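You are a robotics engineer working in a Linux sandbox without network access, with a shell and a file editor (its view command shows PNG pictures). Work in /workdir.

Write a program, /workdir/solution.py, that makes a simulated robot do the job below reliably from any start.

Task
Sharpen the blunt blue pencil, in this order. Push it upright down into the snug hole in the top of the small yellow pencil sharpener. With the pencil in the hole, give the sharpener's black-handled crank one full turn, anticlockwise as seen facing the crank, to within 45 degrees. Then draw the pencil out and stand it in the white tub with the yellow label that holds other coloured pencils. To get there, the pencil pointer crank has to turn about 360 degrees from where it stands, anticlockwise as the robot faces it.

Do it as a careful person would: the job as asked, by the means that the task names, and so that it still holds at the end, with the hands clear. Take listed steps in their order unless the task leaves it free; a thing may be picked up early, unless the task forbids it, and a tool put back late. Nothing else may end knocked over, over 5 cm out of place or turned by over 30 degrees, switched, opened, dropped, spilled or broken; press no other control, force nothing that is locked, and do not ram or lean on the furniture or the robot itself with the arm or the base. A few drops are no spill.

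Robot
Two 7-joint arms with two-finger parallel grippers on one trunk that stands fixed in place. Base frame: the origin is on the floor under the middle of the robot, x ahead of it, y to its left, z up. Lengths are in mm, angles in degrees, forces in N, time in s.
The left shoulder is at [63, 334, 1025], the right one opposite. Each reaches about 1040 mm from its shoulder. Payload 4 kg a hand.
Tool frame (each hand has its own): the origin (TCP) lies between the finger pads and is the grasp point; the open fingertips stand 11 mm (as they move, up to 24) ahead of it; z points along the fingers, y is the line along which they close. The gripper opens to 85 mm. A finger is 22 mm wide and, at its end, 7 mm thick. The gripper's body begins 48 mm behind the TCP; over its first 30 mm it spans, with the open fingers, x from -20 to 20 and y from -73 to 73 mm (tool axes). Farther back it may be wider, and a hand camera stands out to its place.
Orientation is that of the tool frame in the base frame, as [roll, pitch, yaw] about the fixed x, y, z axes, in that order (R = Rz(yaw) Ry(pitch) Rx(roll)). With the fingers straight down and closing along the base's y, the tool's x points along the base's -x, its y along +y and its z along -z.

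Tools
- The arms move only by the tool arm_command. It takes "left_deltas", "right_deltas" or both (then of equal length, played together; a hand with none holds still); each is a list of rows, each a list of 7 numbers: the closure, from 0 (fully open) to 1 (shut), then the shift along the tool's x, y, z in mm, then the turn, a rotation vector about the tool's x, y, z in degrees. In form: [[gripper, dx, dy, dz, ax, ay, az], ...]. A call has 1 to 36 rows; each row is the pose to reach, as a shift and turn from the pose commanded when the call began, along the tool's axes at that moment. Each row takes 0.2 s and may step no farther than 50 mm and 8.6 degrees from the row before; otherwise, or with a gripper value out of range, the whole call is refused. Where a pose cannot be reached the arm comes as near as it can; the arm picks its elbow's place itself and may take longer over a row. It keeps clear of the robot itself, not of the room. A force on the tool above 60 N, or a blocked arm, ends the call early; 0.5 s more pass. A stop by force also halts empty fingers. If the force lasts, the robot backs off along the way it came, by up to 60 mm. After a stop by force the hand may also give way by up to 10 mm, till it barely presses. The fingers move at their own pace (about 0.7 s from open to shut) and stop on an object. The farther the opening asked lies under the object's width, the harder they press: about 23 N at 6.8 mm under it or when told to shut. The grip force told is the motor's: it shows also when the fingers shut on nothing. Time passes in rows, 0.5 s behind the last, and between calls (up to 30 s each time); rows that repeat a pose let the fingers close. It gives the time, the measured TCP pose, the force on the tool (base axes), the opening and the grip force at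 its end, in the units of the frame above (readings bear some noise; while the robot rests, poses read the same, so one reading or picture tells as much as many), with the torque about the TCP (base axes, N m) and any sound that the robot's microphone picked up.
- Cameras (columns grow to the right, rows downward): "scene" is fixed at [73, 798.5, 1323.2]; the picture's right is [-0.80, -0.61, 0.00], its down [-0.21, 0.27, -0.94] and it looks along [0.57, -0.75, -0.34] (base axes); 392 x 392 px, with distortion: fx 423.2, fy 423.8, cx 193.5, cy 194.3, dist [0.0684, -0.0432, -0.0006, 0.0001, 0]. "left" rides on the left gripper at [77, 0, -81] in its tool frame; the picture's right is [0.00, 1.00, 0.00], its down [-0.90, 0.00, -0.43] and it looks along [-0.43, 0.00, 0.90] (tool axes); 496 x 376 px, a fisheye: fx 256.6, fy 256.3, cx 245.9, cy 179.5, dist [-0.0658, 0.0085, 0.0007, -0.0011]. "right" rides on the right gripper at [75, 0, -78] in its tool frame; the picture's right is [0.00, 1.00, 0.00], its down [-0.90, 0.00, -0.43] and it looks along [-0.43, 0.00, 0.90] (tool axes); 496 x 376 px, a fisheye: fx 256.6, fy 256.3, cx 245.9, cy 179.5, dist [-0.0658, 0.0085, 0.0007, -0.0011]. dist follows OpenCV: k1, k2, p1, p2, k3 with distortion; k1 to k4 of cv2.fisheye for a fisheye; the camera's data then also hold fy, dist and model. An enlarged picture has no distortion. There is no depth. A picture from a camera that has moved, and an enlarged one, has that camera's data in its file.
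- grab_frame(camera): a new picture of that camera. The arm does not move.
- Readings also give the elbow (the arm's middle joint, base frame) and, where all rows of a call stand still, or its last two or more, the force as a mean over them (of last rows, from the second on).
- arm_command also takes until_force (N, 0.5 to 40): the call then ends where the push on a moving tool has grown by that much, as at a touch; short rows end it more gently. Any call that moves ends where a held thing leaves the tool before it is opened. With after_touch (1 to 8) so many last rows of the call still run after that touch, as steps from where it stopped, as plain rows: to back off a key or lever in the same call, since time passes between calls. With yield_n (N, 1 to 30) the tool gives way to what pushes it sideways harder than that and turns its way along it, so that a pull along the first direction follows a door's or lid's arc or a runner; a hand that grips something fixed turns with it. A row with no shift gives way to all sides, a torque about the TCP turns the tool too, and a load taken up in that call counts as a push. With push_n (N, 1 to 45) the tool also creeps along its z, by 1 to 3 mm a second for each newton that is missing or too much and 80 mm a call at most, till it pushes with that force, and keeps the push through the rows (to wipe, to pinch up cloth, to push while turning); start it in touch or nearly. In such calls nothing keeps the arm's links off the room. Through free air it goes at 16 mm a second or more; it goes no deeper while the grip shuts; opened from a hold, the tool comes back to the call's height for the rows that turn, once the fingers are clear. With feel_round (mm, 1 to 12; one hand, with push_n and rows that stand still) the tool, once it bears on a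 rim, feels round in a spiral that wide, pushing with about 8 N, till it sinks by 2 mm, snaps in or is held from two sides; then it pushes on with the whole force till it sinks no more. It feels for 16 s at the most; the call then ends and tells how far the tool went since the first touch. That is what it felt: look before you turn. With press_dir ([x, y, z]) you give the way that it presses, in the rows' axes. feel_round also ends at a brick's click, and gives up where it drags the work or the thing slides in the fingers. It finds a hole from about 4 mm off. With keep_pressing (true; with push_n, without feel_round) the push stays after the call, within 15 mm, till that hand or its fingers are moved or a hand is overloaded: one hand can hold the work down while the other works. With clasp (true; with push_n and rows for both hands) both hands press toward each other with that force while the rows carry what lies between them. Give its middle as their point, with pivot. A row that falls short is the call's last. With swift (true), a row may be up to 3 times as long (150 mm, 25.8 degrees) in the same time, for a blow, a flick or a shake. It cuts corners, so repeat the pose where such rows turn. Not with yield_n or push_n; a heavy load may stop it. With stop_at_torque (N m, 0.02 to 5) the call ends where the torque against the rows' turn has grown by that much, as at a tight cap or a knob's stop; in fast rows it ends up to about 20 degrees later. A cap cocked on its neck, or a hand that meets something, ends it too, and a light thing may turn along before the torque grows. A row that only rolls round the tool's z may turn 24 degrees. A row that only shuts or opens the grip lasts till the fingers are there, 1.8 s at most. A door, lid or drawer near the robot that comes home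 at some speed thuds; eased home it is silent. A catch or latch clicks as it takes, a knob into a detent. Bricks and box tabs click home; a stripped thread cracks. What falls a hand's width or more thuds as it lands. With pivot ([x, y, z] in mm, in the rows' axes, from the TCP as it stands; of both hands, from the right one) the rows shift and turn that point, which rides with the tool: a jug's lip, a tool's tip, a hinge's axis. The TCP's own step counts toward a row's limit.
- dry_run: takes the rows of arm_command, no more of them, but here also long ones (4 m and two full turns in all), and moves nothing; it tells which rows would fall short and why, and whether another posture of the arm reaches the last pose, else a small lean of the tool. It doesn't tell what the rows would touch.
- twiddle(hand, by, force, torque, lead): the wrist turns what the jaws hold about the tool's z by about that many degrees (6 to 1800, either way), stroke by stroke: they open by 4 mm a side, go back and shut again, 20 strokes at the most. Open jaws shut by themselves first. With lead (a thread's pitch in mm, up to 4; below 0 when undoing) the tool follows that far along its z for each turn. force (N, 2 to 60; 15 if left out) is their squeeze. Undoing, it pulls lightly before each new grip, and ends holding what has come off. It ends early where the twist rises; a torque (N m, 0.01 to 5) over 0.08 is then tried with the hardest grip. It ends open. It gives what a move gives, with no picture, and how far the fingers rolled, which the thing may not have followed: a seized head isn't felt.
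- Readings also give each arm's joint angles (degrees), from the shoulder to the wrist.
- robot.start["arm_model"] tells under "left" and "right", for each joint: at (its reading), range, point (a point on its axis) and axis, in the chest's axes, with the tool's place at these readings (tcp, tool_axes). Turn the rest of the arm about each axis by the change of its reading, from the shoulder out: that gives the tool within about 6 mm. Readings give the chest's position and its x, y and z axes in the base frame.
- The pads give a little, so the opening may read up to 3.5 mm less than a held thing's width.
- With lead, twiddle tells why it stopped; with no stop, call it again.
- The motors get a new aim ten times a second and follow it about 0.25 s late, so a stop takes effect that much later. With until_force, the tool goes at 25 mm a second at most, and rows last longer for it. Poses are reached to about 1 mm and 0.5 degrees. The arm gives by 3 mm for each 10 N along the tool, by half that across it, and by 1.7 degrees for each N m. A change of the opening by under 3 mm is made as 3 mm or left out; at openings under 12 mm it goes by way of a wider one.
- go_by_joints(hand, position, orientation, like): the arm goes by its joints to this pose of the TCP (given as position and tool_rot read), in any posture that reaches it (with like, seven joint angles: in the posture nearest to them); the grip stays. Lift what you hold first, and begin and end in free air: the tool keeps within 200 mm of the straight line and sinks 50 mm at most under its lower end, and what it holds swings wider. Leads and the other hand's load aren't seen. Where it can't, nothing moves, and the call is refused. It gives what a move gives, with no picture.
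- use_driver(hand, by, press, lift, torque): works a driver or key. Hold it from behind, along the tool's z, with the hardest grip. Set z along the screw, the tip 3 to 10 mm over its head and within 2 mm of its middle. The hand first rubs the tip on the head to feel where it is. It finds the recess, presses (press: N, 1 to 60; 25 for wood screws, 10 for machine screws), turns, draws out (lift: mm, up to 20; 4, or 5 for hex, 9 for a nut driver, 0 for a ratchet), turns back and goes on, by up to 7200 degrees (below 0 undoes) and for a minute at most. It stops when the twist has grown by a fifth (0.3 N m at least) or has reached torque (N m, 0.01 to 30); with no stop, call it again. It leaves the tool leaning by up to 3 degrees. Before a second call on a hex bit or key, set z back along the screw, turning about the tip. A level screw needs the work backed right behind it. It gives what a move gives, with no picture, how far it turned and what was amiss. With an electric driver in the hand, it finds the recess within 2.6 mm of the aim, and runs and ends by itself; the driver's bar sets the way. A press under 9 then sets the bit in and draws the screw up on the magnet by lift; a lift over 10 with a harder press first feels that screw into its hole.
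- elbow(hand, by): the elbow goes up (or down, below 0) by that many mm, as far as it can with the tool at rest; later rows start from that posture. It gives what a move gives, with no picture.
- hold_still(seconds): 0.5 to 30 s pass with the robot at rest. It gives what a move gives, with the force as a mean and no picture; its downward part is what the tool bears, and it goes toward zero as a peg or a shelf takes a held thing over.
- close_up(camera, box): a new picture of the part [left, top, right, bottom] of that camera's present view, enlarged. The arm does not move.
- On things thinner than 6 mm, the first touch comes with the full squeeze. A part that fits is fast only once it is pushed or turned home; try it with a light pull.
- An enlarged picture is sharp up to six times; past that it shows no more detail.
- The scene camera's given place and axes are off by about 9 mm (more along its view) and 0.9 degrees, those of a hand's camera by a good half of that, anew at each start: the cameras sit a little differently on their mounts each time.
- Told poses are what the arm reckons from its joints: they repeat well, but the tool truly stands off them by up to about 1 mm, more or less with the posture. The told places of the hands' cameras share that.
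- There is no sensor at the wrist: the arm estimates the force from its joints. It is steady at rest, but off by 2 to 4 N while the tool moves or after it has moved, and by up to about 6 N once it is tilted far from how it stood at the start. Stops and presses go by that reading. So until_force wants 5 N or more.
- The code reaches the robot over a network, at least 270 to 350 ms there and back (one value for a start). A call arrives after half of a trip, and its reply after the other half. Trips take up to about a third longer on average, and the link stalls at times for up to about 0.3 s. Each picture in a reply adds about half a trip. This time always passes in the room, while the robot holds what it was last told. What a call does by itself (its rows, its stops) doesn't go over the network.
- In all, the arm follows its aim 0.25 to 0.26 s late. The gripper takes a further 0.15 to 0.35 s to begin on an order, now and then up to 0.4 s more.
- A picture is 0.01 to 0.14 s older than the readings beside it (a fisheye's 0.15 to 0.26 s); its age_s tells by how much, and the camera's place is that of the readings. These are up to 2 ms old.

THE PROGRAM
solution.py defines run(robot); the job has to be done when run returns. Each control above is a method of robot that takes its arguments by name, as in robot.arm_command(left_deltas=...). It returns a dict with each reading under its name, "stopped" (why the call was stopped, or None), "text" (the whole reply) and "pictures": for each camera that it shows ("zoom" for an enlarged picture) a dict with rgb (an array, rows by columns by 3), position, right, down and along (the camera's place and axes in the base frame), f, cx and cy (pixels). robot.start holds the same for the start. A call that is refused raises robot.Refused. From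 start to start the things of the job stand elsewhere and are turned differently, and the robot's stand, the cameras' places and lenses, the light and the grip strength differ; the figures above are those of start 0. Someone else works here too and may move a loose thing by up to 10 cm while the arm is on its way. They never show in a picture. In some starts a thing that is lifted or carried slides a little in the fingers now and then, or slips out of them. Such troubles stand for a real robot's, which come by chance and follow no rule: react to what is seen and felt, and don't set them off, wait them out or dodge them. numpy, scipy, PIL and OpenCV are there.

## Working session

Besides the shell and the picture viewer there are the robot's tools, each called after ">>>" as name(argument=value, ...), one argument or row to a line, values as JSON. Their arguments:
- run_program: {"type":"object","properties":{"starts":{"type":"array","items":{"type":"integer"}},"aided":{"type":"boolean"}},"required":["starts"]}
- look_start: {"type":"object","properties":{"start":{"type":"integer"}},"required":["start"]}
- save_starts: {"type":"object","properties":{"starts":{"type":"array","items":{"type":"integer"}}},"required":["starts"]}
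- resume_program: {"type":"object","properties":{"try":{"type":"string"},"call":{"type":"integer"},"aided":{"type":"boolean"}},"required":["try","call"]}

Start 0 reads:
clock: 0.0
left_position: [344.9, 149.9, 1185.5]
left_tool_rot: [180.0, 0.0, 180.0]
left_contact_force: [0.0, 0.0, 0.0]
left_wrist_torque: [0.0, 0.0, 0.0]
left_width: 85.1
left_finger_force: 0.0
left_joint angles: [34.2, 3.6, 2.3, 77.2, -0.1, 99.2, 148.1]
left_elbow: [85.0, 318.9, 1444.8]
right_position: [363.1, -100.9, 1197.1]
right_tool_rot: [-180.0, 0.0, -180.0]
right_contact_force: [0.0, 0.0, 0.0]
right_wrist_torque: [0.0, 0.0, 0.0]
right_width: 85.1
right_finger_force: 0.0
right_joint angles: [33.3, 10.2, -4.8, 67.5, 0.9, 102.4, 142.2]
right_elbow: [125.2, -294.0, 1438.9]
chest position: [0.0, -0.1, 1024.7]
chest axes: [[1.0, 0.0, 0.0], [0.0, 1.0, 0.0], [0.0, 0.0, 1.0]]
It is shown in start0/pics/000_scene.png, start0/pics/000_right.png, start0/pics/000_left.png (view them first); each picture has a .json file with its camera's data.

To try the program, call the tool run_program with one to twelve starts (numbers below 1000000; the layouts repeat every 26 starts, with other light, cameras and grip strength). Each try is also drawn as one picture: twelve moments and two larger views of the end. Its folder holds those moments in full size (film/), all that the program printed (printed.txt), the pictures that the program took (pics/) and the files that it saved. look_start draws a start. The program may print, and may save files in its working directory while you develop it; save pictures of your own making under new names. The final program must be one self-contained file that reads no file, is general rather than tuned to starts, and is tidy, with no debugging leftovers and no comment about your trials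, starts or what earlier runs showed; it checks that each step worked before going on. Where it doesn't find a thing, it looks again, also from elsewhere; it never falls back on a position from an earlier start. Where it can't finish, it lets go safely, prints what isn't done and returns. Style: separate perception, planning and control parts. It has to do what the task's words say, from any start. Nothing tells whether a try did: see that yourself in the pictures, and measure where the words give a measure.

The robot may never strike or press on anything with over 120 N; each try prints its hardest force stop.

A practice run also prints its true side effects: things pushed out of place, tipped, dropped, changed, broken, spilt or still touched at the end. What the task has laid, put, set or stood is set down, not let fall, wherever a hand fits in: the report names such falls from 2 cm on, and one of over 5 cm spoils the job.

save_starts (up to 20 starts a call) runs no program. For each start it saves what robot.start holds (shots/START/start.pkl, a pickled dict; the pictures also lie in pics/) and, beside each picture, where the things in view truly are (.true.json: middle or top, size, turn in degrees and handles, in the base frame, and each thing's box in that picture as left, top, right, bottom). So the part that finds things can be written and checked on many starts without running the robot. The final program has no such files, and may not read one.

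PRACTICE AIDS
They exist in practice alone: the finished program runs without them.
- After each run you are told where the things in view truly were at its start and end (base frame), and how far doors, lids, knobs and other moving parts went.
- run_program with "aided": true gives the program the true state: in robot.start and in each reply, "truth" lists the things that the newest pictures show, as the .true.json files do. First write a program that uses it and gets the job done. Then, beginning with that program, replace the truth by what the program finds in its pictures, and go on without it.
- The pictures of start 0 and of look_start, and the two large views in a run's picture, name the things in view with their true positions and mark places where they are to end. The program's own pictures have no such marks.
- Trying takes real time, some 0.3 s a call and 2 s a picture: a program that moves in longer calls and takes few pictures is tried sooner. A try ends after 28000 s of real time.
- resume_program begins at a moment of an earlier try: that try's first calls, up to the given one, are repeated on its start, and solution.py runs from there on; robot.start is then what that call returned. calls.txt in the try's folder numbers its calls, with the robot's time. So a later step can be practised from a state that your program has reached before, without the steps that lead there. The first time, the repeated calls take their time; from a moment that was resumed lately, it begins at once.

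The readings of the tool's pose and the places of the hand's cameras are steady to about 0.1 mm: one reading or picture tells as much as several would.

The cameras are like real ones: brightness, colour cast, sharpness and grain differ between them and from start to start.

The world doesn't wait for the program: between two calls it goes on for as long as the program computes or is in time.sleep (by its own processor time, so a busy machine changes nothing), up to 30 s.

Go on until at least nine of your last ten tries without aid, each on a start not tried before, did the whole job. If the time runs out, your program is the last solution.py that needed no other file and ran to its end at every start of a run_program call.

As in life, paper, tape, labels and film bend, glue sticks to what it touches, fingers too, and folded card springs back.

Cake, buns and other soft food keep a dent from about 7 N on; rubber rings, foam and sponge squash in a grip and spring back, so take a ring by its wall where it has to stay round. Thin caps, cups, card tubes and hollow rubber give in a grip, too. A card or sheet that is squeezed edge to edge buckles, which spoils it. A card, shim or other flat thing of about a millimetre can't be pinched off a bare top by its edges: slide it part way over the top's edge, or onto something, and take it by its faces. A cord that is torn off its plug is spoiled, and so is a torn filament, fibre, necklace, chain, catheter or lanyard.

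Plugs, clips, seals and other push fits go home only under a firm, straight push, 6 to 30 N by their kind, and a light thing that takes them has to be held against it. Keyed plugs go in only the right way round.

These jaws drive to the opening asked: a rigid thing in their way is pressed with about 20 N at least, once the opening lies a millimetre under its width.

```bash
cd /workdir; ls -laR . | head -50; cat start0/pics/*.json; nproc; free -g; python3 -c "import cv2, scipy, numpy; print(cv2.__version__, scipy.__version__, numpy.__version__)"; pip list 2>/dev/null
```

```text
.:
total 16
drwxr-xr-x  4 agent agent 4096 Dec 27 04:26 .
drwxr-xr-x 22 root  root  4096 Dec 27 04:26 ..
drwxr-xr-x  2 agent agent 4096 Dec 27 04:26 pics
drwxr-xr-x  3 agent agent 4096 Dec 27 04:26 start0

./pics:
total 8
drwxr-xr-x 2 agent agent 4096 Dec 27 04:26 .
drwxr-xr-x 4 agent agent 4096 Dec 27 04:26 ..

./start0:
total 12
drwxr-xr-x 3 agent agent 4096 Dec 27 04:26 .
drwxr-xr-x 4 agent agent 4096 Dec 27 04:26 ..
drwxr-xr-x 2 agent agent 4096 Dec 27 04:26 pics

./start0/pics:
total 796
drwxr-xr-x 2 agent agent   4096 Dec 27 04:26 .
drwxr-xr-x 3 agent agent   4096 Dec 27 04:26 ..
-rw-r--r-- 1 agent agent    272 Jan  1  1970 000_left.json
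-rw-r--r-- 1 agent agent 283282 Jan  1  1970 000_left.png
-rw-r--r-- 1 agent agent    272 Jan  1  1970 000_right.json
-rw-r--r-- 1 agent agent 243104 Jan  1  1970 000_right.png
-rw-r--r-- 1 agent agent    274 Jan  1  1970 000_scene.json
-rw-r--r-- 1 agent agent 261189 Jan  1  1970 000_scene.png
{"position": [268.5, 149.4, 1266.5], "right": [-0.0004, 1.0, -0.0007], "down": [0.9022, 0.0006, 0.4312], "along": [0.4312, -0.0005, -0.9022], "f": 256.6, "cx": 245.9, "cy": 179.5, "fy": 256.3, "dist": [-0.0658, 0.0085, 0.0007, -0.0011], "model": "fisheye", "age_s": 0.174}{"position": [286.7, -99.3, 1275.3], "right": [-0.0002, 1.0, -0.0022], "down": [0.9022, 0.0012, 0.4314], "along": [0.4314, -0.0019, -0.9022], "f": 256.6, "cx": 245.9, "cy": 179.5, "fy": 256.3, "dist": [-0.0658, 0.0085, 0.0007, -0.0011], "model": "fisheye", "age_s": 0.172}{"position": [73.0, 798.5, 1323.2], "right": [-0.7953, -0.6062, 0.0], "down": [-0.2081, 0.2731, -0.9392], "along": [0.5693, -0.747, -0.3433], "f": 423.2, "cx": 193.5, "cy": 194.3, "fy": 423.8, "dist": [0.0684, -0.0432, -0.0006, 0.0001, 0], "model": "radial", "age_s": 0.029}2
               total        used        free      shared  buff/cache   available
Mem:               3           0           3           0           0           3
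Swap:              0           0           0
4.12.0 1.16.1 2.3.5
```

View /workdir/start0/pics/000_scene.png

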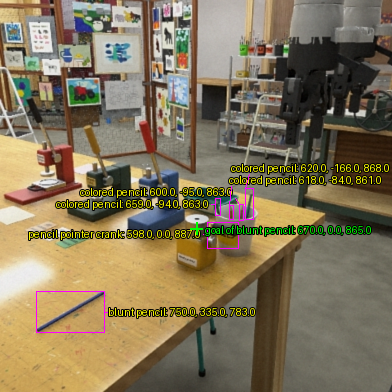

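View /workdir/start0/pics/000_right.png

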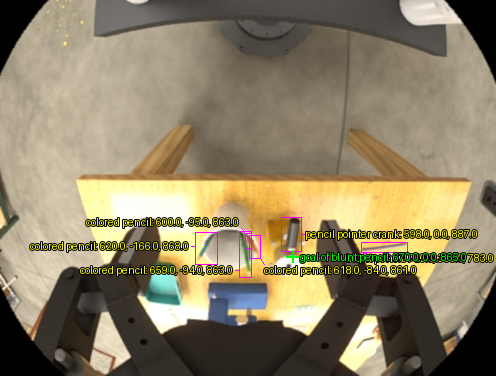

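View /workdir/start0/pics/000_left.png

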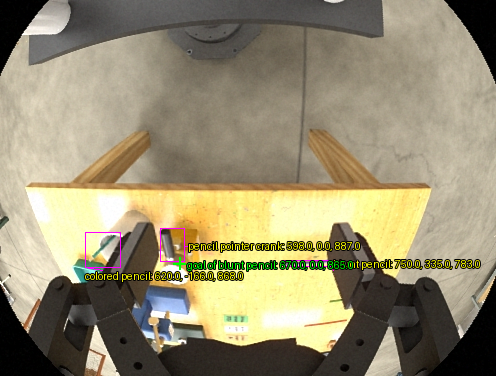

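>>> save_starts(
  starts=[0,1,2,3,4,5,6,7,8,9,10,11,12,13,14,15,16,17,18,19],
)

```text
shots/0: start.pkl, pics/000_scene.true.json, pics/000_right.true.json, pics/000_left.true.json
shots/1: start.pkl, pics/000_scene.true.json, pics/000_right.true.json, pics/000_left.true.json
shots/2: start.pkl, pics/000_scene.true.json, pics/000_right.true.json, pics/000_left.true.json
shots/3: start.pkl, pics/000_scene.true.json, pics/000_right.true.json, pics/000_left.true.json
shots/4: start.pkl, pics/000_scene.true.json, pics/000_right.true.json, pics/000_left.true.json
shots/5: start.pkl, pics/000_scene.true.json, pics/000_right.true.json, pics/000_left.true.json
shots/6: start.pkl, pics/000_scene.true.json, pics/000_right.true.json, pics/000_left.true.json
shots/7: start.pkl, pics/000_scene.true.json, pics/000_right.true.json, pics/000_left.true.json
shots/8: start.pkl, pics/000_scene.true.json, pics/000_right.true.json, pics/000_left.true.json
shots/9: start.pkl, pics/000_scene.true.json, pics/000_right.true.json, pics/000_left.true.json
shots/10: start.pkl, pics/000_scene.true.json, pics/000_right.true.json, pics/000_left.true.json
shots/11: start.pkl, pics/000_scene.true.json, pics/000_right.true.json, pics/000_left.true.json
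shots/12: start.pkl, pics/000_scene.true.json, pics/000_right.true.json, pics/000_left.true.json
shots/13: start.pkl, pics/000_scene.true.json, pics/000_right.true.json, pics/000_left.true.json
shots/14: start.pkl, pics/000_scene.true.json, pics/000_right.true.json, pics/000_left.true.json
shots/15: start.pkl, pics/000_scene.true.json, pics/000_right.true.json, pics/000_left.true.json
shots/16: start.pkl, pics/000_scene.true.json, pics/000_right.true.json, pics/000_left.true.json
shots/17: start.pkl, pics/000_scene.true.json, pics/000_right.true.json, pics/000_left.true.json
shots/18: start.pkl, pics/000_scene.true.json, pics/000_right.true.json, pics/000_left.true.json
shots/19: start.pkl, pics/000_scene.true.json, pics/000_right.true.json, pics/000_left.true.json
```

>>> save_starts(
  starts=[20,21,22,23,24,25],
)

```text
shots/20: start.pkl, pics/000_scene.true.json, pics/000_right.true.json, pics/000_left.true.json
shots/21: start.pkl, pics/000_scene.true.json, pics/000_right.true.json, pics/000_left.true.json
shots/22: start.pkl, pics/000_scene.true.json, pics/000_right.true.json, pics/000_left.true.json
shots/23: start.pkl, pics/000_scene.true.json, pics/000_right.true.json, pics/000_left.true.json
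shots/24: start.pkl, pics/000_scene.true.json, pics/000_right.true.json, pics/000_left.true.json
shots/25: start.pkl, pics/000_scene.true.json, pics/000_right.true.json, pics/000_left.true.json
```

```bash
cd /workdir; ls -R shots/0; cat shots/0/pics/000_scene.true.json; echo; python3 -c "
import pickle,pprint
d=pickle.load(open('shots/0/start.pkl','rb'))
for k,v in d.items():
    if k=='pictures':
        for c,p in v.items(): print(c,{a:(b if a!='rgb' else b.shape) for a,b in p.items()})
    else: print(k); pprint.pprint(v,width=200)
"
```

```text
shots/0:
pics
start.pkl

shots/0/pics:
000_left.json
000_left.png
000_left.true.json
000_right.json
000_right.png
000_right.true.json
000_scene.json
000_scene.png
000_scene.true.json
{"time_s": 0.0, "things": [{"name": "blunt pencil", "centre": [750.0, 335.0, 783.0], "size": [8.0, 7.0, 170.0], "yaw": -180.0, "tilt": 90, "foot_top_z": [780.0, 787.0], "box": [36, 291, 104, 332]}, {"name": "pencil pointer hole", "top": [670.0, 0.0, 865.0], "size": [13.0, 13.0], "yaw": -180.0}, {"name": "pencil pointer crank", "centre": [598.0, 0.0, 887.0], "handles": [[580.0, 0.0, 900.0]], "moves": "turns", "axis": [-1.0, 0.0, 0.0], "pivot": [628.0, 0.0, 855.0], "now": 0.0, "shut_open": [0.0, 360.0], "box": [207, 222, 238, 248]}, {"name": "colored pencil", "centre": [600.0, -95.0, 863.0], "size": [8.0, 7.0, 161.0], "yaw": -133.0, "tilt": 12, "foot_top_z": [784.0, 943.0], "box": [239, 204, 243, 220]}, {"name": "colored pencil", "centre": [618.0, -84.0, 861.0], "size": [8.0, 7.0, 157.0], "yaw": -164.0, "tilt": 12, "foot_top_z": [784.0, 939.0], "box": [229, 205, 233, 219]}, {"name": "colored pencil", "centre": [620.0, -166.0, 868.0], "size": [8.0, 7.0, 171.0], "yaw": -14.0, "tilt": 12, "foot_top_z": [784.0, 953.0], "box": [245, 188, 253, 219]}, {"name":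 "colored pencil", "centre": [659.0, -94.0, 863.0], "size": [8.0, 7.0, 160.0], "yaw": 137.0, "tilt": 12, "foot_top_z": [784.0, 941.0], "box": [215, 198, 220, 215]}]}
stopped
None
text
('clock: 0.0\n'
 'left_position: [344.9, 149.9, 1185.5]\n'
 'left_tool_rot: [180.0, 0.0, 180.0]\n'
 'left_contact_force: [0.0, 0.0, 0.0]\n'
 'left_wrist_torque: [0.0, 0.0, 0.0]\n'
 'left_width: 85.1\n'
 'left_finger_force: 0.0\n'
 'left_joint angles: [34.2, 3.6, 2.3, 77.2, -0.1, 99.2, 148.1]\n'
 'left_elbow: [85.0, 318.9, 1444.8]\n'
 'right_position: [363.1, -100.9, 1197.1]\n'
 'right_tool_rot: [-180.0, 0.0, -180.0]\n'
 'right_contact_force: [0.0, 0.0, 0.0]\n'
 'right_wrist_torque: [0.0, 0.0, 0.0]\n'
 'right_width: 85.1\n'
 'right_finger_force: 0.0\n'
 'right_joint angles: [33.3, 10.2, -4.8, 67.5, 0.9, 102.4, 142.2]\n'
 'right_elbow: [125.2, -294.0, 1438.9]\n'
 'chest position: [0.0, -0.1, 1024.7]\n'
 'chest axes: [[1.0, 0.0, 0.0], [0.0, 1.0, 0.0], [0.0, 0.0, 1.0]]')
clock
0.0
left_position
[344.9, 149.9, 1185.5]
left_tool_rot
[180.0, 0.0, 180.0]
left_contact_force
[0.0, 0.0, 0.0]
left_wrist_torque
[0.0, 0.0, 0.0]
left_width
85.1
left_finger_force
0.0
left_joint angles
[34.2, 3.6, 2.3, 77.2, -0.1, 99.2, 148.1]
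left_elbow
[85.0, 318.9, 1444.8]
right_position
[363.1, -100.9, 1197.1]
right_tool_rot
[-180.0, 0.0, -180.0]
right_contact_force
[0.0, 0.0, 0.0]
right_wrist_torque
[0.0, 0.0, 0.0]
right_width
85.1
right_finger_force
0.0
right_joint angles
[33.3, 10.2, -4.8, 67.5, 0.9, 102.4, 142.2]
right_elbow
[125.2, -294.0, 1438.9]
chest position
[0.0, -0.1, 1024.7]
chest axes
[[1.0, 0.0, 0.0], [0.0, 1.0, 0.0], [0.0, 0.0, 1.0]]
scene {'position': array([  73. ,  798.5, 1323.2]), 'right': array([-0.7953, -0.6062,  0.    ]), 'down': array([-0.2081,  0.2731, -0.9392]), 'along': array([ 0.5693, -0.747 , -0.3433]), 'f': 423.2, 'cx': 193.5, 'cy': 194.3, 'fy': 423.8, 'dist': array([ 0.0684, -0.0432, -0.0006,  0.0001,  0.    ]), 'model': 'radial', 'age_s': 0.029, 'rgb': (392, 392, 3)}
right {'position': array([ 286.7,  -99.3, 1275.3]), 'right': array([-2.0e-04,  1.0e+00, -2.2e-03]), 'down': array([0.9022, 0.0012, 0.4314]), 'along': array([ 0.4314, -0.0019, -0.9022]), 'f': 256.6, 'cx': 245.9, 'cy': 179.5, 'fy': 256.3, 'dist': array([-0.0658,  0.0085,  0.0007, -0.0011]), 'model': 'fisheye', 'age_s': 0.172, 'rgb': (376, 496, 3)}
left {'position': array([ 268.5,  149.4, 1266.5]), 'right': array([-4.e-04,  1.e+00, -7.e-04]), 'down': array([9.022e-01, 6.000e-04, 4.312e-01]), 'along': array([ 4.312e-01, -5.000e-04, -9.022e-01]), 'f': 256.6, 'cx': 245.9, 'cy': 179.5, 'fy': 256.3, 'dist': array([-0.0658,  0.0085,  0.0007, -0.0011]), 'model': 'fisheye', 'age_s': 0.174, 'rgb': (376, 496, 3)}
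arm_model
{'left': {'at': [34.21, 3.61, 2.35, 77.21, -0.13, 99.19, 148.13],
          'axis': [[0.0, 0.0, -1.0], [0.5623, 0.827, 0.0], [0.052, -0.0354, 0.998], [0.528, 0.8493, 0.0026], [0.8382, -0.5215, 0.1595], [0.5283, 0.8491, 0.0004], [0.0001, 0.0004, -1.0]],
          'point': [[60.0, 330.0, -128.4], [63.0, 334.4, 0.0], [77.6, 332.3, 210.0], [85.1, 319.4, 419.9], [256.5, 205.3, 453.1], [345.2, 149.9, 470.0], [345.1, 149.8, 302.6]],
          'range': [[-175.0, 175.0], [-126.0, 126.0], [-175.0, 175.0], [2.0, 145.0], [-175.0, 175.0], [-117.0, 117.0], [-175.0, 175.0]],
          'slides': [False, False, False, False, False, False, False],
          'tcp': [345.1, 149.9, 160.5],
          'tool_axes': [[-1.0, 0.0002, -0.0001], [0.0002, 1.0, 0.0004], [0.0001, 0.0004, -1.0]]},
 'right': {'at': [33.26, 10.16, -4.82, 67.49, 0.92, 102.39, 142.18],
           'axis': [[0.0, 0.0, 1.0], [-0.5484, 0.8362, 0.0], [-0.1476, -0.0968, -0.9843], [-0.6156, 0.7879, 0.0148], [-0.7717, -0.5988, -0.2144], [-0.6129, 0.7902, -0.0009], [-0.0004, 0.0008, 1.0]],
           'point': [[60.0, -330.0, -128.4], [62.9, -334.5, 0.0], [97.5, -319.5, 207.1], [124.6, -294.1, 414.3], [281.5, -164.3, 459.0], [363.2, -100.7, 481.7], [363.1, -100.7, 314.3]],
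           'range': [[-175.0, 175.0], [-126.0, 126.0], [-175.0, 175.0], [2.0, 145.0], [-175.0, 175.0], [-117.0, 117.0], [-175.0, 175.0]],
           'slides': [False, False, False, False, False, False, False],
           'tcp': [363.2, -100.8, 172.2],
           'tool_axes': [[-1.0, 0.0004, -0.0004], [0.0004, 1.0, -0.0008], [0.0004, -0.0008, -1.0]]}}
```

```bash
cd /workdir; cat > summ.py <<'E'
import json,pickle,sys,numpy as np
for s in map(int,sys.argv[1:]):
    T={}
    cp=set()
    for c in ['scene','left','right']:
        for t in json.load(open(f'shots/{s}/pics/000_{c}.true.json'))['things']:
            if t['name']=='colored pencil': cp.add(tuple(t['centre']))
            else: T[t['name']]=t
    d=pickle.load(open(f'shots/{s}/start.pkl','rb'))
    p=T.get('blunt pencil',{});h=T.get('pencil pointer hole',{});c=T.get('pencil pointer crank',{})
    print(s,'P',p.get('centre'),p.get('size'),p.get('yaw'),p.get('tilt'),p.get('foot_top_z'),'H',h.get('top'),h.get('size'),h.get('yaw'),'C',c.get('handles'),c.get('pivot'),c.get('axis'),c.get('now'))
    print('    tub',np.mean(list(cp),0).round() if cp else None,len(cp),[k for k in T if k not in('blunt pencil','pencil pointer hole','pencil pointer crank')],d['left_position'],d['right_position'],d['chest position'],d['pictures']['scene']['position'])
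E
python3 summ.py $(seq 0 25)
python3 -c "
import cv2,numpy as np,pickle
for k in range(0,26,9):
  ims=[]
  for s in range(k,k+9):
    if s>25: ims.append(np.zeros((588,588,3),np.uint8)); continue
    d=pickle.load(open(f'shots/{s}/start.pkl','rb'))
    im=cv2.resize(d['pictures']['scene']['rgb'][:,:,::-1],None,fx=1.5,fy=1.5,interpolation=cv2.INTER_CUBIC)
    cv2.putText(im,str(s),(5,25),0,1,(0,0,255),2);ims.append(im)
  cv2.imwrite(f'pics/scene_{k}.jpg',np.vstack([np.hstack(ims[i:i+3]) for i in (0,3,6)]))
"
```

```text
0 P [750.0, 335.0, 783.0] [8.0, 7.0, 170.0] -180.0 90 [780.0, 787.0] H [670.0, 0.0, 865.0] [13.0, 13.0] -180.0 C [[580.0, 0.0, 900.0]] [628.0, 0.0, 855.0] [-1.0, 0.0, 0.0] 0.0
    tub [ 624. -110.  864.] 4 [] [344.9, 149.9, 1185.5] [363.1, -100.9, 1197.1] [0.0, -0.1, 1024.7] [  73.   798.5 1323.2]
1 P [700.0, 335.0, 783.0] [8.0, 7.0, 170.0] 180.0 90 [780.0, 787.0] H [620.0, 0.0, 865.0] [13.0, 13.0] 180.0 C [[530.0, 0.0, 900.0]] [578.0, 0.0, 855.0] [-1.0, 0.0, 0.0] 0.0
    tub None 0 ['table pencils'] [423.3, 178.7, 1129.9] [352.7, -130.7, 1212.0] [0.0, 0.2, 1024.8] [ -29.  -819.4 1391.5]
2 P [750.0, 335.0, 783.0] [8.0, 7.0, 170.0] 180.0 90 [780.0, 787.0] H [670.0, 0.0, 865.0] [13.0, 13.0] 180.0 C [[580.0, 0.0, 900.0]] [628.0, 0.0, 855.0] [-1.0, 0.0, 0.0] 0.0
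    tub [ 604. -425.  868.] 1 ['table pencils'] [324.9, 558.9, 1166.2] [428.0, -168.6, 1130.2] [-0.2, 0.1, 1024.7] [1795.5  297.1 1522.5]
3 P [750.0, 385.0, 783.0] [8.0, 7.0, 170.0] 180.0 90 [780.0, 787.0] H [670.0, 50.0, 865.0] [13.0, 13.0] 180.0 C [[580.0, 50.0, 900.0]] [628.0, 50.0, 855.0] [-1.0, 0.0, 0.0] 0.0
    tub None 0 ['table pencils'] [302.5, 575.9, 1130.3] [344.8, -150.1, 1207.3] [0.1, -0.1, 1025.0] [ 866.4 -839.1 1407.3]
4 P [750.0, 335.0, 783.0] [8.0, 7.0, 170.0] 180.0 90 [780.0, 787.0] H [670.0, 0.0, 865.0] [13.0, 13.0] 180.0 C [[580.0, 0.0, 900.0]] [628.0, 0.0, 855.0] [-1.0, 0.0, 0.0] 0.0
    tub None 0 ['table pencils'] [416.4, 193.3, 1130.1] [348.8, -139.1, 1179.2] [-0.0, -0.0, 1024.9] [ 908.7 -975.  1220.2]
5 P [750.0, 285.0, 783.0] [8.0, 7.0, 170.0] 180.0 90 [780.0, 787.0] H [670.0, -50.0, 865.0] [13.0, 13.0] 180.0 C [[580.0, -50.0, 900.0]] [628.0, -50.0, 855.0] [-1.0, 0.0, 0.0] 0.0
    tub None 0 ['table pencils'] [334.2, 547.0, 1179.5] [329.2, -182.0, 1218.7] [-0.3, -0.1, 1024.7] [  914.2 -1241.6  1218.7]
6 P [750.0, 335.0, 783.0] [8.0, 7.0, 170.0] 180.0 90 [780.0, 787.0] H [670.0, 0.0, 865.0] [13.0, 13.0] 180.0 C [[580.0, 0.0, 900.0]] [628.0, 0.0, 855.0] [-1.0, 0.0, 0.0] 0.0
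    tub None 0 [] [349.1, 139.8, 1205.1] [353.5, -128.4, 1207.2] [-0.1, -0.1, 1024.8] [1075.8  710.2 1397.9]
7 P [700.0, 385.0, 783.0] [8.0, 7.0, 170.0] 180.0 90 [780.0, 787.0] H [620.0, 50.0, 865.0] [13.0, 13.0] 180.0 C [[530.0, 50.0, 900.0]] [578.0, 50.0, 855.0] [-1.0, 0.0, 0.0] 0.0
    tub [ 624. -125.  864.] 4 ['pencil tub', 'eyelet press lever'] [317.6, 202.2, 1206.9] [446.7, -106.1, 1130.4] [0.0, -0.2, 1024.7] [  91.6  875.2 1348.4]
8 P [700.0, 335.0, 783.0] [8.0, 7.0, 170.0] 180.0 90 [780.0, 787.0] H [620.0, 0.0, 865.0] [13.0, 13.0] 180.0 C [[530.0, 0.0, 900.0]] [578.0, 0.0, 855.0] [-1.0, 0.0, 0.0] 0.0
    tub [ 574. -300.  864.] 4 ['table pencils', 'pencil tub'] [418.9, 189.3, 1159.0] [348.0, -142.9, 1170.3] [0.2, -0.0, 1024.7] [1192.1 -530.5 1227. ]
9 P [700.0, 335.0, 783.0] [8.0, 7.0, 170.0] -180.0 90 [780.0, 787.0] H [620.0, 0.0, 865.0] [13.0, 13.0] -180.0 C [[530.0, 0.0, 900.0]] [578.0, 0.0, 855.0] [-1.0, 0.0, 0.0] 0.0
    tub [ 545. -308.  864.] 4 ['table pencils', 'pencil tub', 'eyelet press lever'] [311.2, 573.3, 1174.5] [421.5, -185.3, 1130.1] [0.1, -0.1, 1024.7] [1305.5  444.9 1397.1]
10 P [750.0, 285.0, 783.0] [8.0, 7.0, 170.0] -180.0 90 [780.0, 787.0] H [670.0, -50.0, 865.0] [13.0, 13.0] -180.0 C [[580.0, -50.0, 900.0]] [628.0, -50.0, 855.0] [-1.0, 0.0, 0.0] 0.0
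    tub [ 564. -294.  862.] 3 [] [352.9, 130.5, 1197.9] [345.5, -146.8, 1187.8] [0.0, 0.0, 1024.9] [  72.7 -687.4 1322.4]
11 P [750.0, 335.0, 783.0] [8.0, 7.0, 170.0] 180.0 90 [780.0, 787.0] H [670.0, 0.0, 865.0] [13.0, 13.0] 180.0 C [[580.0, 0.0, 900.0]] [628.0, 0.0, 855.0] [-1.0, 0.0, 0.0] 0.0
    tub [ 604. -462.  864.] 4 ['table pencils'] [443.2, 124.9, 1130.4] [396.1, -233.3, 1153.7] [-0.0, -0.0, 1024.7] [  -64.3 -1559.   1688.8]
12 P [700.0, 285.0, 783.0] [8.0, 7.0, 170.0] 180.0 90 [780.0, 787.0] H [620.0, -50.0, 865.0] [13.0, 13.0] 180.0 C [[530.0, -50.0, 900.0]] [578.0, -50.0, 855.0] [-1.0, 0.0, 0.0] 0.0
    tub [ 512. -357.  863.] 1 ['table pencils'] [443.6, 120.1, 1130.2] [323.3, -193.4, 1220.8] [-0.1, 0.1, 1024.8] [1102.5 -709.1 1202.6]
13 P [750.0, 335.0, 783.0] [8.0, 7.0, 170.0] 180.0 90 [780.0, 787.0] H [670.0, 0.0, 865.0] [13.0, 13.0] 180.0 C [[580.0, 0.0, 900.0]] [628.0, 0.0, 855.0] [-1.0, 0.0, 0.0] 0.0
    tub None 0 ['table pencils'] [320.2, 563.9, 1179.4] [351.5, -135.0, 1206.5] [0.1, 0.1, 1024.8] [ -19.5 -724.8 1341.8]
14 P [700.0, 335.0, 783.0] [8.0, 7.0, 170.0] 180.0 90 [780.0, 787.0] H [620.0, 0.0, 865.0] [13.0, 13.0] 180.0 C [[530.0, 0.0, 900.0]] [578.0, 0.0, 855.0] [-1.0, 0.0, 0.0] 0.0
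    tub [ 646. -254.  866.] 2 [] [349.8, 138.8, 1174.8] [353.7, -127.3, 1178.4] [-0.0, 0.0, 1024.6] [  305.7 -1082.3  1539.3]
15 P [750.0, 335.0, 783.0] [8.0, 7.0, 170.0] 180.0 90 [780.0, 787.0] H [670.0, 0.0, 865.0] [13.0, 13.0] 180.0 C [[580.0, 0.0, 900.0]] [628.0, 0.0, 855.0] [-1.0, 0.0, 0.0] 0.0
    tub [ 564. -328.  862.] 3 ['table pencils'] [417.8, 191.9, 1130.3] [343.8, -153.5, 1175.2] [-0.1, 0.0, 1024.9] [ 871.9 -843.9 1282.6]
16 P [700.0, 335.0, 783.0] [8.0, 7.0, 170.0] 180.0 90 [780.0, 787.0] H [620.0, 0.0, 865.0] [13.0, 13.0] 180.0 C [[530.0, 0.0, 900.0]] [578.0, 0.0, 855.0] [-1.0, 0.0, 0.0] 0.0
    tub None 0 [] [389.6, 244.1, 1183.6] [348.2, -144.6, 1212.6] [0.0, 0.1, 1024.9] [1233.8 -281.6 1289.4]
17 P [750.0, 385.0, 783.0] [8.0, 7.0, 170.0] 180.0 90 [780.0, 787.0] H [670.0, 50.0, 865.0] [13.0, 13.0] 180.0 C [[580.0, 50.0, 900.0]] [628.0, 50.0, 855.0] [-1.0, 0.0, 0.0] 0.0
    tub [ 635. -375.  862.] 3 ['table pencils'] [418.7, 190.1, 1160.7] [443.0, -123.4, 1130.4] [-0.0, -0.0, 1024.9] [ 691.5 -938.9 1260.1]
18 P [750.0, 335.0, 783.0] [8.0, 7.0, 170.0] 180.0 90 [780.0, 787.0] H [670.0, 0.0, 865.0] [13.0, 13.0] 180.0 C [[580.0, 0.0, 900.0]] [628.0, 0.0, 855.0] [-1.0, 0.0, 0.0] 0.0
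    tub None 0 ['table pencils'] [350.1, 137.7, 1209.4] [346.1, -147.9, 1210.3] [-0.1, -0.1, 1024.7] [ 638.8 -988.9 1414.2]
19 P [750.0, 335.0, 783.0] [8.0, 7.0, 170.0] 180.0 90 [780.0, 787.0] H [670.0, 0.0, 865.0] [13.0, 13.0] 180.0 C [[580.0, 0.0, 900.0]] [628.0, 0.0, 855.0] [-1.0, 0.0, 0.0] 0.0
    tub [ 553. -406.  863.] 1 ['table pencils'] [419.5, 188.0, 1130.1] [346.5, -145.9, 1161.3] [-0.0, -0.0, 1024.7] [ 964.2 -834.7 1400.3]
20 P [750.0, 385.0, 783.0] [8.0, 7.0, 170.0] 180.0 90 [780.0, 787.0] H [670.0, 50.0, 865.0] [13.0, 13.0] 180.0 C [[580.0, 50.0, 900.0]] [628.0, 50.0, 855.0] [-1.0, 0.0, 0.0] 0.0
    tub [ 648. -206.  868.] 1 [] [343.6, 151.9, 1188.5] [368.3, -76.0, 1185.5] [-0.3, 0.1, 1024.8] [1331.4 -239.6 1299.3]
21 P [700.0, 335.0, 783.0] [8.0, 7.0, 170.0] -180.0 90 [780.0, 787.0] H [620.0, 0.0, 865.0] [13.0, 13.0] -180.0 C [[530.0, 0.0, 900.0]] [578.0, 0.0, 855.0] [-1.0, 0.0, 0.0] 0.0
    tub [ 563. -206.  864.] 4 ['pencil tub'] [403.3, 220.8, 1177.2] [362.3, -101.4, 1193.3] [0.1, -0.0, 1024.7] [  873.5 -1062.3  1253.9]
22 P [750.0, 385.0, 783.0] [8.0, 7.0, 170.0] 180.0 90 [780.0, 787.0] H [670.0, 50.0, 865.0] [13.0, 13.0] 180.0 C [[580.0, 50.0, 900.0]] [628.0, 50.0, 855.0] [-1.0, 0.0, 0.0] 0.0
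    tub None 0 ['table pencils'] [410.5, 206.9, 1129.7] [358.9, -113.4, 1152.0] [-0.1, -0.1, 1024.7] [ 1325.1 -1002.3  1464.9]
23 P [750.0, 385.0, 783.0] [8.0, 7.0, 170.0] 180.0 90 [780.0, 787.0] H [670.0, 50.0, 865.0] [13.0, 13.0] 180.0 C [[580.0, 50.0, 900.0]] [628.0, 50.0, 855.0] [-1.0, 0.0, 0.0] 0.0
    tub [ 728. -125.  864.] 4 ['pencil tub'] [341.4, 158.1, 1218.8] [443.9, -121.8, 1130.3] [0.0, 0.0, 1024.9] [1382.1  943.9 1481.7]
24 P [750.0, 335.0, 783.0] [8.0, 7.0, 170.0] 180.0 90 [780.0, 787.0] H [670.0, 0.0, 865.0] [13.0, 13.0] 180.0 C [[580.0, 0.0, 900.0]] [628.0, 0.0, 855.0] [-1.0, 0.0, 0.0] 0.0
    tub [ 660. -103.  864.] 4 ['pencil tub'] [412.6, 203.3, 1130.0] [436.2, -146.3, 1129.8] [-0.1, -0.0, 1024.7] [ 292.2 -633.3 1340.1]
25 P [700.0, 335.0, 783.0] [8.0, 7.0, 170.0] 180.0 90 [780.0, 787.0] H [620.0, 0.0, 865.0] [13.0, 13.0] 180.0 C [[530.0, 0.0, 900.0]] [578.0, 0.0, 855.0] [-1.0, 0.0, 0.0] 0.0
    tub None 0 [] [325.0, 189.4, 1196.7] [358.6, -113.7, 1188.0] [0.2, 0.1, 1024.7] [ 885.9 -633.5 1256.4]
```

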